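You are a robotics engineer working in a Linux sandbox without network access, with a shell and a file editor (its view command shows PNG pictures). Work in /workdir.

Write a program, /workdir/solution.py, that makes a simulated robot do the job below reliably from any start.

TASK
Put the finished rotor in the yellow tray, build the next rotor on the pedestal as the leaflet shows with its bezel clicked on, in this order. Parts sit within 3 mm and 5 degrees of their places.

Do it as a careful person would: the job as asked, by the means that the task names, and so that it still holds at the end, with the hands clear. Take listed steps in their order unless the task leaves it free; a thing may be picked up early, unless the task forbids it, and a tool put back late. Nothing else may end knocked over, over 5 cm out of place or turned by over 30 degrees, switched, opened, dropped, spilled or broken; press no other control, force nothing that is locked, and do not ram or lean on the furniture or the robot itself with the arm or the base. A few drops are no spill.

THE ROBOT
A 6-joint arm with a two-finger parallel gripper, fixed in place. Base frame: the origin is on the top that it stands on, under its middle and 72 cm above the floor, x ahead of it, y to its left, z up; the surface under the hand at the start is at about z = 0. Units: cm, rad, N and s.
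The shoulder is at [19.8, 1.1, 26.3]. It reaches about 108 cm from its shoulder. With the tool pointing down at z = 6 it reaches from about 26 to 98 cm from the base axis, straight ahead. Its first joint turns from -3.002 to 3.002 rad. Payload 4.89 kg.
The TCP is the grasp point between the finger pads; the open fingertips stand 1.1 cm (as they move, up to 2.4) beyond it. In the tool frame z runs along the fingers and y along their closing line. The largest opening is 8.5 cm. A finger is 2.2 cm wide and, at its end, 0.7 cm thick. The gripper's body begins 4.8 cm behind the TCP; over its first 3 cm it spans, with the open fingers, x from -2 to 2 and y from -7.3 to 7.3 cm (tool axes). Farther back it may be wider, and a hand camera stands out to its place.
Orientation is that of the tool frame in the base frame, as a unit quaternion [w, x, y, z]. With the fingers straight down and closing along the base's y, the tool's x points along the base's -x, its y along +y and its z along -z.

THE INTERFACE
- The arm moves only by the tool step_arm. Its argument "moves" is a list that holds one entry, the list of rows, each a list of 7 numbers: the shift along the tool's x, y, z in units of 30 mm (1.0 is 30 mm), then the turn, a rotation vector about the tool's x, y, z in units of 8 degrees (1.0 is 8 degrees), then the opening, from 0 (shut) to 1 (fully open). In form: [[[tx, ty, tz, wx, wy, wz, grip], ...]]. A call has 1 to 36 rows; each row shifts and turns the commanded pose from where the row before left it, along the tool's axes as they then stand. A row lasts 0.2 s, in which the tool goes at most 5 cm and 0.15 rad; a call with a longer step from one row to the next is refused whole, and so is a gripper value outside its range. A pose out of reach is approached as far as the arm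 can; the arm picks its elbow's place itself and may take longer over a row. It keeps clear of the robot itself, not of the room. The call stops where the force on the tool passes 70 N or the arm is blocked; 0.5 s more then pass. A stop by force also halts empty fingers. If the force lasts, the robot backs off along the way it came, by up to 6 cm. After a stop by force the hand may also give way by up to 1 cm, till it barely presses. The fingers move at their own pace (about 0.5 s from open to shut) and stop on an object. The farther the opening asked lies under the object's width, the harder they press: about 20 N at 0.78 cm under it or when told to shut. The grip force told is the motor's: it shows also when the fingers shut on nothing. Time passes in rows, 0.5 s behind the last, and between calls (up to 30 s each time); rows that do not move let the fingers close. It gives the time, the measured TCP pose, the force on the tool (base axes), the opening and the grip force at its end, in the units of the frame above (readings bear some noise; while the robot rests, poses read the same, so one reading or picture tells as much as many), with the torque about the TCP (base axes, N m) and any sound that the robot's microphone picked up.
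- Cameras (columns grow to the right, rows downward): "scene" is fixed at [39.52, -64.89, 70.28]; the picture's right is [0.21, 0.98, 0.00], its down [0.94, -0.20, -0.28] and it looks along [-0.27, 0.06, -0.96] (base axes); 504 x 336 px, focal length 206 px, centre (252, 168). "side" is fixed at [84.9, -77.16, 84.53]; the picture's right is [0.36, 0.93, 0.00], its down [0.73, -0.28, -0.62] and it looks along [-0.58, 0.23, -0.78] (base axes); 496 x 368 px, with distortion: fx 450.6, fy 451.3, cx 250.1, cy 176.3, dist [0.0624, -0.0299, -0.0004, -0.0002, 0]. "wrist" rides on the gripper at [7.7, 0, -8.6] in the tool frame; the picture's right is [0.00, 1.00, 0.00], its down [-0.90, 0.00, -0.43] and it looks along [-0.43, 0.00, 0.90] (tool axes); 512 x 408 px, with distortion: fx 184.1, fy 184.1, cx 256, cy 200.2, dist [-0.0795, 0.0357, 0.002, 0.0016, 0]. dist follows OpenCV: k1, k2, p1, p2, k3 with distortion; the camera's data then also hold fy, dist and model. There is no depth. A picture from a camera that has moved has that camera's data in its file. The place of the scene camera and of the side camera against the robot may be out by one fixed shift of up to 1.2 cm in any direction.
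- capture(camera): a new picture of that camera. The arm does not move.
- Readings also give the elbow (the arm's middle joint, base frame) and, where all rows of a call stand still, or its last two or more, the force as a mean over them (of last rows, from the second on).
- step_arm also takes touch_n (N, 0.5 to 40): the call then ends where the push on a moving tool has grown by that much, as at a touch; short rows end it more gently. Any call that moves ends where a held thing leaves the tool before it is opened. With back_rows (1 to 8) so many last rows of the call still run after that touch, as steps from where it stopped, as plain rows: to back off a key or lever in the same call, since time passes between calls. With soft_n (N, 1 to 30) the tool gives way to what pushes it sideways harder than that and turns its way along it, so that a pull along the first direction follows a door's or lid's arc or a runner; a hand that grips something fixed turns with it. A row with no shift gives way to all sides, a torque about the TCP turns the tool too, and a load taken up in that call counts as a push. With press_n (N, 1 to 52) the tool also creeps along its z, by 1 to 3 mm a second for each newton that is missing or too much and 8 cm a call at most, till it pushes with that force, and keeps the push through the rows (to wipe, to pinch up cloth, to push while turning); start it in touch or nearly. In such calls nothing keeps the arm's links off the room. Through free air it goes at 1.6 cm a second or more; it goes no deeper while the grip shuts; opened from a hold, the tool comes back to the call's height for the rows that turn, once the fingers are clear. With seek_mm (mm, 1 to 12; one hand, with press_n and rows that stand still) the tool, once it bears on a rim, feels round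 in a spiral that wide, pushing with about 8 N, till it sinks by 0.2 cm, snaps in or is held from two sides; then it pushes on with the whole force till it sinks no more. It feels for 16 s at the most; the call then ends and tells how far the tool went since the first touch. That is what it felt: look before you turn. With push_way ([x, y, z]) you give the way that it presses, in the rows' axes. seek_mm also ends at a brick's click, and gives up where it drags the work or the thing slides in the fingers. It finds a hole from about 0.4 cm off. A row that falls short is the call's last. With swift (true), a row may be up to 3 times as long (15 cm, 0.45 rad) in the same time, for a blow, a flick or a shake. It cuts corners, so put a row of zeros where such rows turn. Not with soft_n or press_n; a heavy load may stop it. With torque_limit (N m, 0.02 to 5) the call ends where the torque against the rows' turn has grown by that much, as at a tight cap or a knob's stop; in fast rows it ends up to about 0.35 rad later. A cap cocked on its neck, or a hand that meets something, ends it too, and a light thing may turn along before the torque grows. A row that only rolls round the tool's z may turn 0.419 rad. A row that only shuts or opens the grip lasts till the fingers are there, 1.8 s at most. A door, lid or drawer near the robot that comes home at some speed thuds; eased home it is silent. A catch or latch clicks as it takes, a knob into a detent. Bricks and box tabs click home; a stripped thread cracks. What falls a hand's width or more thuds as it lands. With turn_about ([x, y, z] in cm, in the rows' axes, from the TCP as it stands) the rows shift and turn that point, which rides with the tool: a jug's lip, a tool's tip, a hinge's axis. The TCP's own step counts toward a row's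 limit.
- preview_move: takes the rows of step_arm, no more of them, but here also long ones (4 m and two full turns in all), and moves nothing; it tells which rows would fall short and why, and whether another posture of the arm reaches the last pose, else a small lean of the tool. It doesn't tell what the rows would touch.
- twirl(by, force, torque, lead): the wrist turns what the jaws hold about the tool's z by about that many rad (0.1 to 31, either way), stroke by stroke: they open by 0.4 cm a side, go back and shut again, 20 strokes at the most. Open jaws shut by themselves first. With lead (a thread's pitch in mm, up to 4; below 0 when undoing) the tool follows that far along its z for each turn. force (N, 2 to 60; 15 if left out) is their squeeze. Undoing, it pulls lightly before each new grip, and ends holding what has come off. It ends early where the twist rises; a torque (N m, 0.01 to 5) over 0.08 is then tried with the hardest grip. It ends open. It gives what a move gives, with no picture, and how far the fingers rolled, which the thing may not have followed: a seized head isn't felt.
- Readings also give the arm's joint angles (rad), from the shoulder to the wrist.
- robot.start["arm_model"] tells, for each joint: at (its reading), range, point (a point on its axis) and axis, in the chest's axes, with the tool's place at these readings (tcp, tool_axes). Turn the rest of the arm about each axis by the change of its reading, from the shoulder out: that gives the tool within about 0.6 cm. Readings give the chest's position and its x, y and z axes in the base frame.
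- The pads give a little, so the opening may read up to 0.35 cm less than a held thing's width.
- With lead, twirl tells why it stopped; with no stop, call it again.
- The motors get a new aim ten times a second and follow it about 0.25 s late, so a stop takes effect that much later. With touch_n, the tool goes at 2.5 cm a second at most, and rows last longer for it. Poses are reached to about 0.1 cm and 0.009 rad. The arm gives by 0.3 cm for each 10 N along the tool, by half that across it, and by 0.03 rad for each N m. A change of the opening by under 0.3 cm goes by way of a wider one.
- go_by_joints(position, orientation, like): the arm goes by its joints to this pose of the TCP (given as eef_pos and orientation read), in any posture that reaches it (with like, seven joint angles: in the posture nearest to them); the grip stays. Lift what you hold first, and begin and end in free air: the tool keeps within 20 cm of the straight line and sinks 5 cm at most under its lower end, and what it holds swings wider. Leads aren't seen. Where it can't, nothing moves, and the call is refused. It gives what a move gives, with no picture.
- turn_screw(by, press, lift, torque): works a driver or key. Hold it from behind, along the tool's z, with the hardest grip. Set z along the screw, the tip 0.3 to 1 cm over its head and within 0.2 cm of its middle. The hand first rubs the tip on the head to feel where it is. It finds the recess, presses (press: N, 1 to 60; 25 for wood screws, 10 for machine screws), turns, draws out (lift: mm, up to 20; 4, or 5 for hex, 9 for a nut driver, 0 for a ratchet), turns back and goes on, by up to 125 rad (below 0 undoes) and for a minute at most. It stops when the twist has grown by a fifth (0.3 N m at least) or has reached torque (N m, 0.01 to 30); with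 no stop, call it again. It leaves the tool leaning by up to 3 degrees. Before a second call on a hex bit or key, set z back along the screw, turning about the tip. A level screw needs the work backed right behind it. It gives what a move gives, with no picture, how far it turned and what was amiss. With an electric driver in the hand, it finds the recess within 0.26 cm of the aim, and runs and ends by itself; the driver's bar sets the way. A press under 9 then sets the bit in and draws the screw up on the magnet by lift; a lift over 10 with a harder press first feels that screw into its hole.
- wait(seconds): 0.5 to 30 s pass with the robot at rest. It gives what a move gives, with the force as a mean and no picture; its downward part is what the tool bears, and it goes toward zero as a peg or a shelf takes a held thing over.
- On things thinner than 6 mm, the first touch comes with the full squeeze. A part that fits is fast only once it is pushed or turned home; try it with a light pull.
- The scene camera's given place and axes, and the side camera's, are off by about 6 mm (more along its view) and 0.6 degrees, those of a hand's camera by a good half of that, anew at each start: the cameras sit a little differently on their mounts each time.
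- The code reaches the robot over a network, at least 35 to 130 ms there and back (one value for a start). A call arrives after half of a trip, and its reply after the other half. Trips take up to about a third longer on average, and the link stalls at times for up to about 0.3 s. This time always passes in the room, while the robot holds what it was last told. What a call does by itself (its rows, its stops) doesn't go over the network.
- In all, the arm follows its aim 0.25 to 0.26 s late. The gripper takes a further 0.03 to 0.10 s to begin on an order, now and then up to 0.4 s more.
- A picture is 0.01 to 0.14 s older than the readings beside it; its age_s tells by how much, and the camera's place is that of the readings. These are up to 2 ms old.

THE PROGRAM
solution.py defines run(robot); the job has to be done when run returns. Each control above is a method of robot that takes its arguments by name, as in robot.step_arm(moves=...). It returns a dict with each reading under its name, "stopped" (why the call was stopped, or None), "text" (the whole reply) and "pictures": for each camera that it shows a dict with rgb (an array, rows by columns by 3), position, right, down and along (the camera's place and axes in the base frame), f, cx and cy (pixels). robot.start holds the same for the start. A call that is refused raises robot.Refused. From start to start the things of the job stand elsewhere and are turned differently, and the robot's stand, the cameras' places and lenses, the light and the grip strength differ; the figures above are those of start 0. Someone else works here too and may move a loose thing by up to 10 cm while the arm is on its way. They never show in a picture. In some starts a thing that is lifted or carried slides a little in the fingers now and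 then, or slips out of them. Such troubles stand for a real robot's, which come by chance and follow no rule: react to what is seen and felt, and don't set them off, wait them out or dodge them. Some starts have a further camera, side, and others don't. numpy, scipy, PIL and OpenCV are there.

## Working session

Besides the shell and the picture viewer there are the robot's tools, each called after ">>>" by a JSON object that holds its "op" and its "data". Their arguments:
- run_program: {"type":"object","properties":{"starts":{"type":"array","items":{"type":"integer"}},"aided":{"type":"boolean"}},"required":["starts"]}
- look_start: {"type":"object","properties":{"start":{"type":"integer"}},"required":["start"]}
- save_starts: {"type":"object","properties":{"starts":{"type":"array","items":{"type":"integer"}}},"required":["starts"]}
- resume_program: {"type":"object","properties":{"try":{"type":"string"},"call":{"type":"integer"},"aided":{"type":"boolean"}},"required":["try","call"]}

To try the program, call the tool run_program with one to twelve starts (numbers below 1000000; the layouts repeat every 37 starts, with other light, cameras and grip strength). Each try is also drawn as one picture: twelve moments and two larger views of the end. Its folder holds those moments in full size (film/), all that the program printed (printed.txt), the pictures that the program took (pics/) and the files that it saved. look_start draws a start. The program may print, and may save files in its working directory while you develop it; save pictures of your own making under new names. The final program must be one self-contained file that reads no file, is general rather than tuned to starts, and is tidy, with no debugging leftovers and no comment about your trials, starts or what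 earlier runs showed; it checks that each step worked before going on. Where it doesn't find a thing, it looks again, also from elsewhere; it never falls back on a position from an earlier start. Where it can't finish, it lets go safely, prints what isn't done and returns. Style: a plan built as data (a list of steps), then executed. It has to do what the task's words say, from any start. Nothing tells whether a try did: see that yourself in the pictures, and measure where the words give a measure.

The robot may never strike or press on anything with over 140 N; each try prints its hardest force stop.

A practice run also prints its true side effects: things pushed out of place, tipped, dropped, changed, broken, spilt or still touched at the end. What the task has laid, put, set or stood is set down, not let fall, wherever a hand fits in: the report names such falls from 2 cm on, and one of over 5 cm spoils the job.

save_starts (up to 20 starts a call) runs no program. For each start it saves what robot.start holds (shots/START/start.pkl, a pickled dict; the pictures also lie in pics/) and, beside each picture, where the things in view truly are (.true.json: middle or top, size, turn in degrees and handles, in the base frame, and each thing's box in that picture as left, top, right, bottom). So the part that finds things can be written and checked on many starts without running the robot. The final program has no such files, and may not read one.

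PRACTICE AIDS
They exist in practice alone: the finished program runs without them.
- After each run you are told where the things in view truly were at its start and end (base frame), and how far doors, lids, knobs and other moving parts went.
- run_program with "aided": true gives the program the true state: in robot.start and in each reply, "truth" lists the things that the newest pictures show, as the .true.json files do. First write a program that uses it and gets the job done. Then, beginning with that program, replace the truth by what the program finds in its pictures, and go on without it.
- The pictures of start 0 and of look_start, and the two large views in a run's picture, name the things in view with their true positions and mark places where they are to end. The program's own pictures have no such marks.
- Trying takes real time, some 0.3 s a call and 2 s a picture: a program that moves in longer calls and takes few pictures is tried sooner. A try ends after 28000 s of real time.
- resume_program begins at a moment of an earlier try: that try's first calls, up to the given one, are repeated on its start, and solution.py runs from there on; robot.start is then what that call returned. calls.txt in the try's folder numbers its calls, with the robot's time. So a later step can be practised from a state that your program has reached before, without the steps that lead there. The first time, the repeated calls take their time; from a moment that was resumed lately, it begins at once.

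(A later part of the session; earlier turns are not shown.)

```bash
cd /workdir && wc -l solution.py && md5sum solution.py && ls runs | tail -12 && python3 -m py_compile solution.py && grep -nE "open\(|pickle|imwrite|np\.save|truth|DEV|debug|start [0-9]" solution.py | head -20; for d in runs/040_*; do echo "== $d"; cat $d/printed.txt | head -30; done
```

```text
1631 solution.py
cb6bcd2bb5fa303e817b326d498be00f  solution.py
039_start36
040_start3734
040_start3751
040_start3776
040_start3811
040_start3857
040_start3897
040_start3928
040_start3988
040_start4004
040_start4046
x_state
== runs/040_start3734
== runs/040_start3751
== runs/040_start3776
== runs/040_start3811
== runs/040_start3857
carrier: it is no longer where it was
== runs/040_start3897
== runs/040_start3928
sleeve: it has left the hand
carrier: it is no longer where it was
hub: it has left the hand
bezel: it has left the hand
== runs/040_start3988
hub: the hand did not get there
== runs/040_start4004
== runs/040_start4046
bezel: it is no longer where it was
```

```bash
cd /workdir && ls runs/040_start3928 runs/040_start3928/film | head -40
```

```text
runs/040_start3928:
calls.txt
film
film.png
pics
printed.txt
solution.py

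runs/040_start3928/film:
00_0s.png
01_24s.png
02_74s.png
03_106s.png
04_142s.png
05_183s.png
06_262s.png
07_331s.png
08_412s.png
09_509s.png
10_702s.png
11_796s.png
```

View /workdir/runs/040_start3928/film.png

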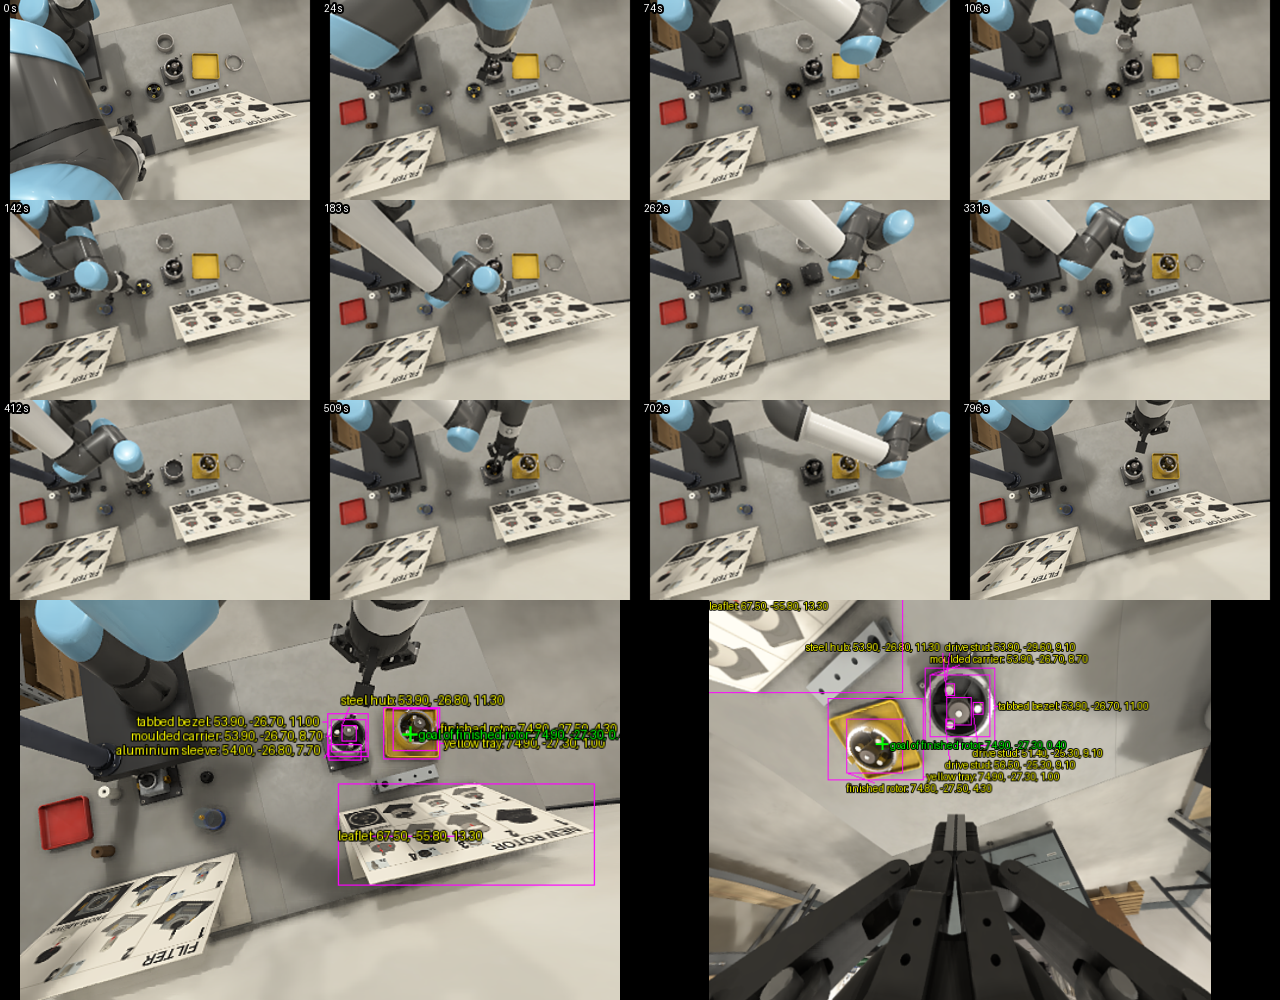

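```bash
cd /workdir && for d in runs/040_*; do cmp $d/solution.py solution.py && echo "$d same"; done; cut -c1-220 runs/040_start3988/calls.txt | grep -niE "stop|short|refus|block" | head; echo; head -5 runs/040_start3988/calls.txt | cut -c1-300; wc -l runs/040_start3988/calls.txt
```

```text
runs/040_start3734 same
runs/040_start3751 same
runs/040_start3776 same
runs/040_start3811 same
runs/040_start3857 same
runs/040_start3897 same
runs/040_start3928 same
runs/040_start3988 same
runs/040_start4004 same
runs/040_start4046 same

1 1.1 s step_arm
2 2.3 s step_arm
3 2.3 s capture
4 5.3 s step_arm
5 5.4 s capture
376 runs/040_start3988/calls.txt
```

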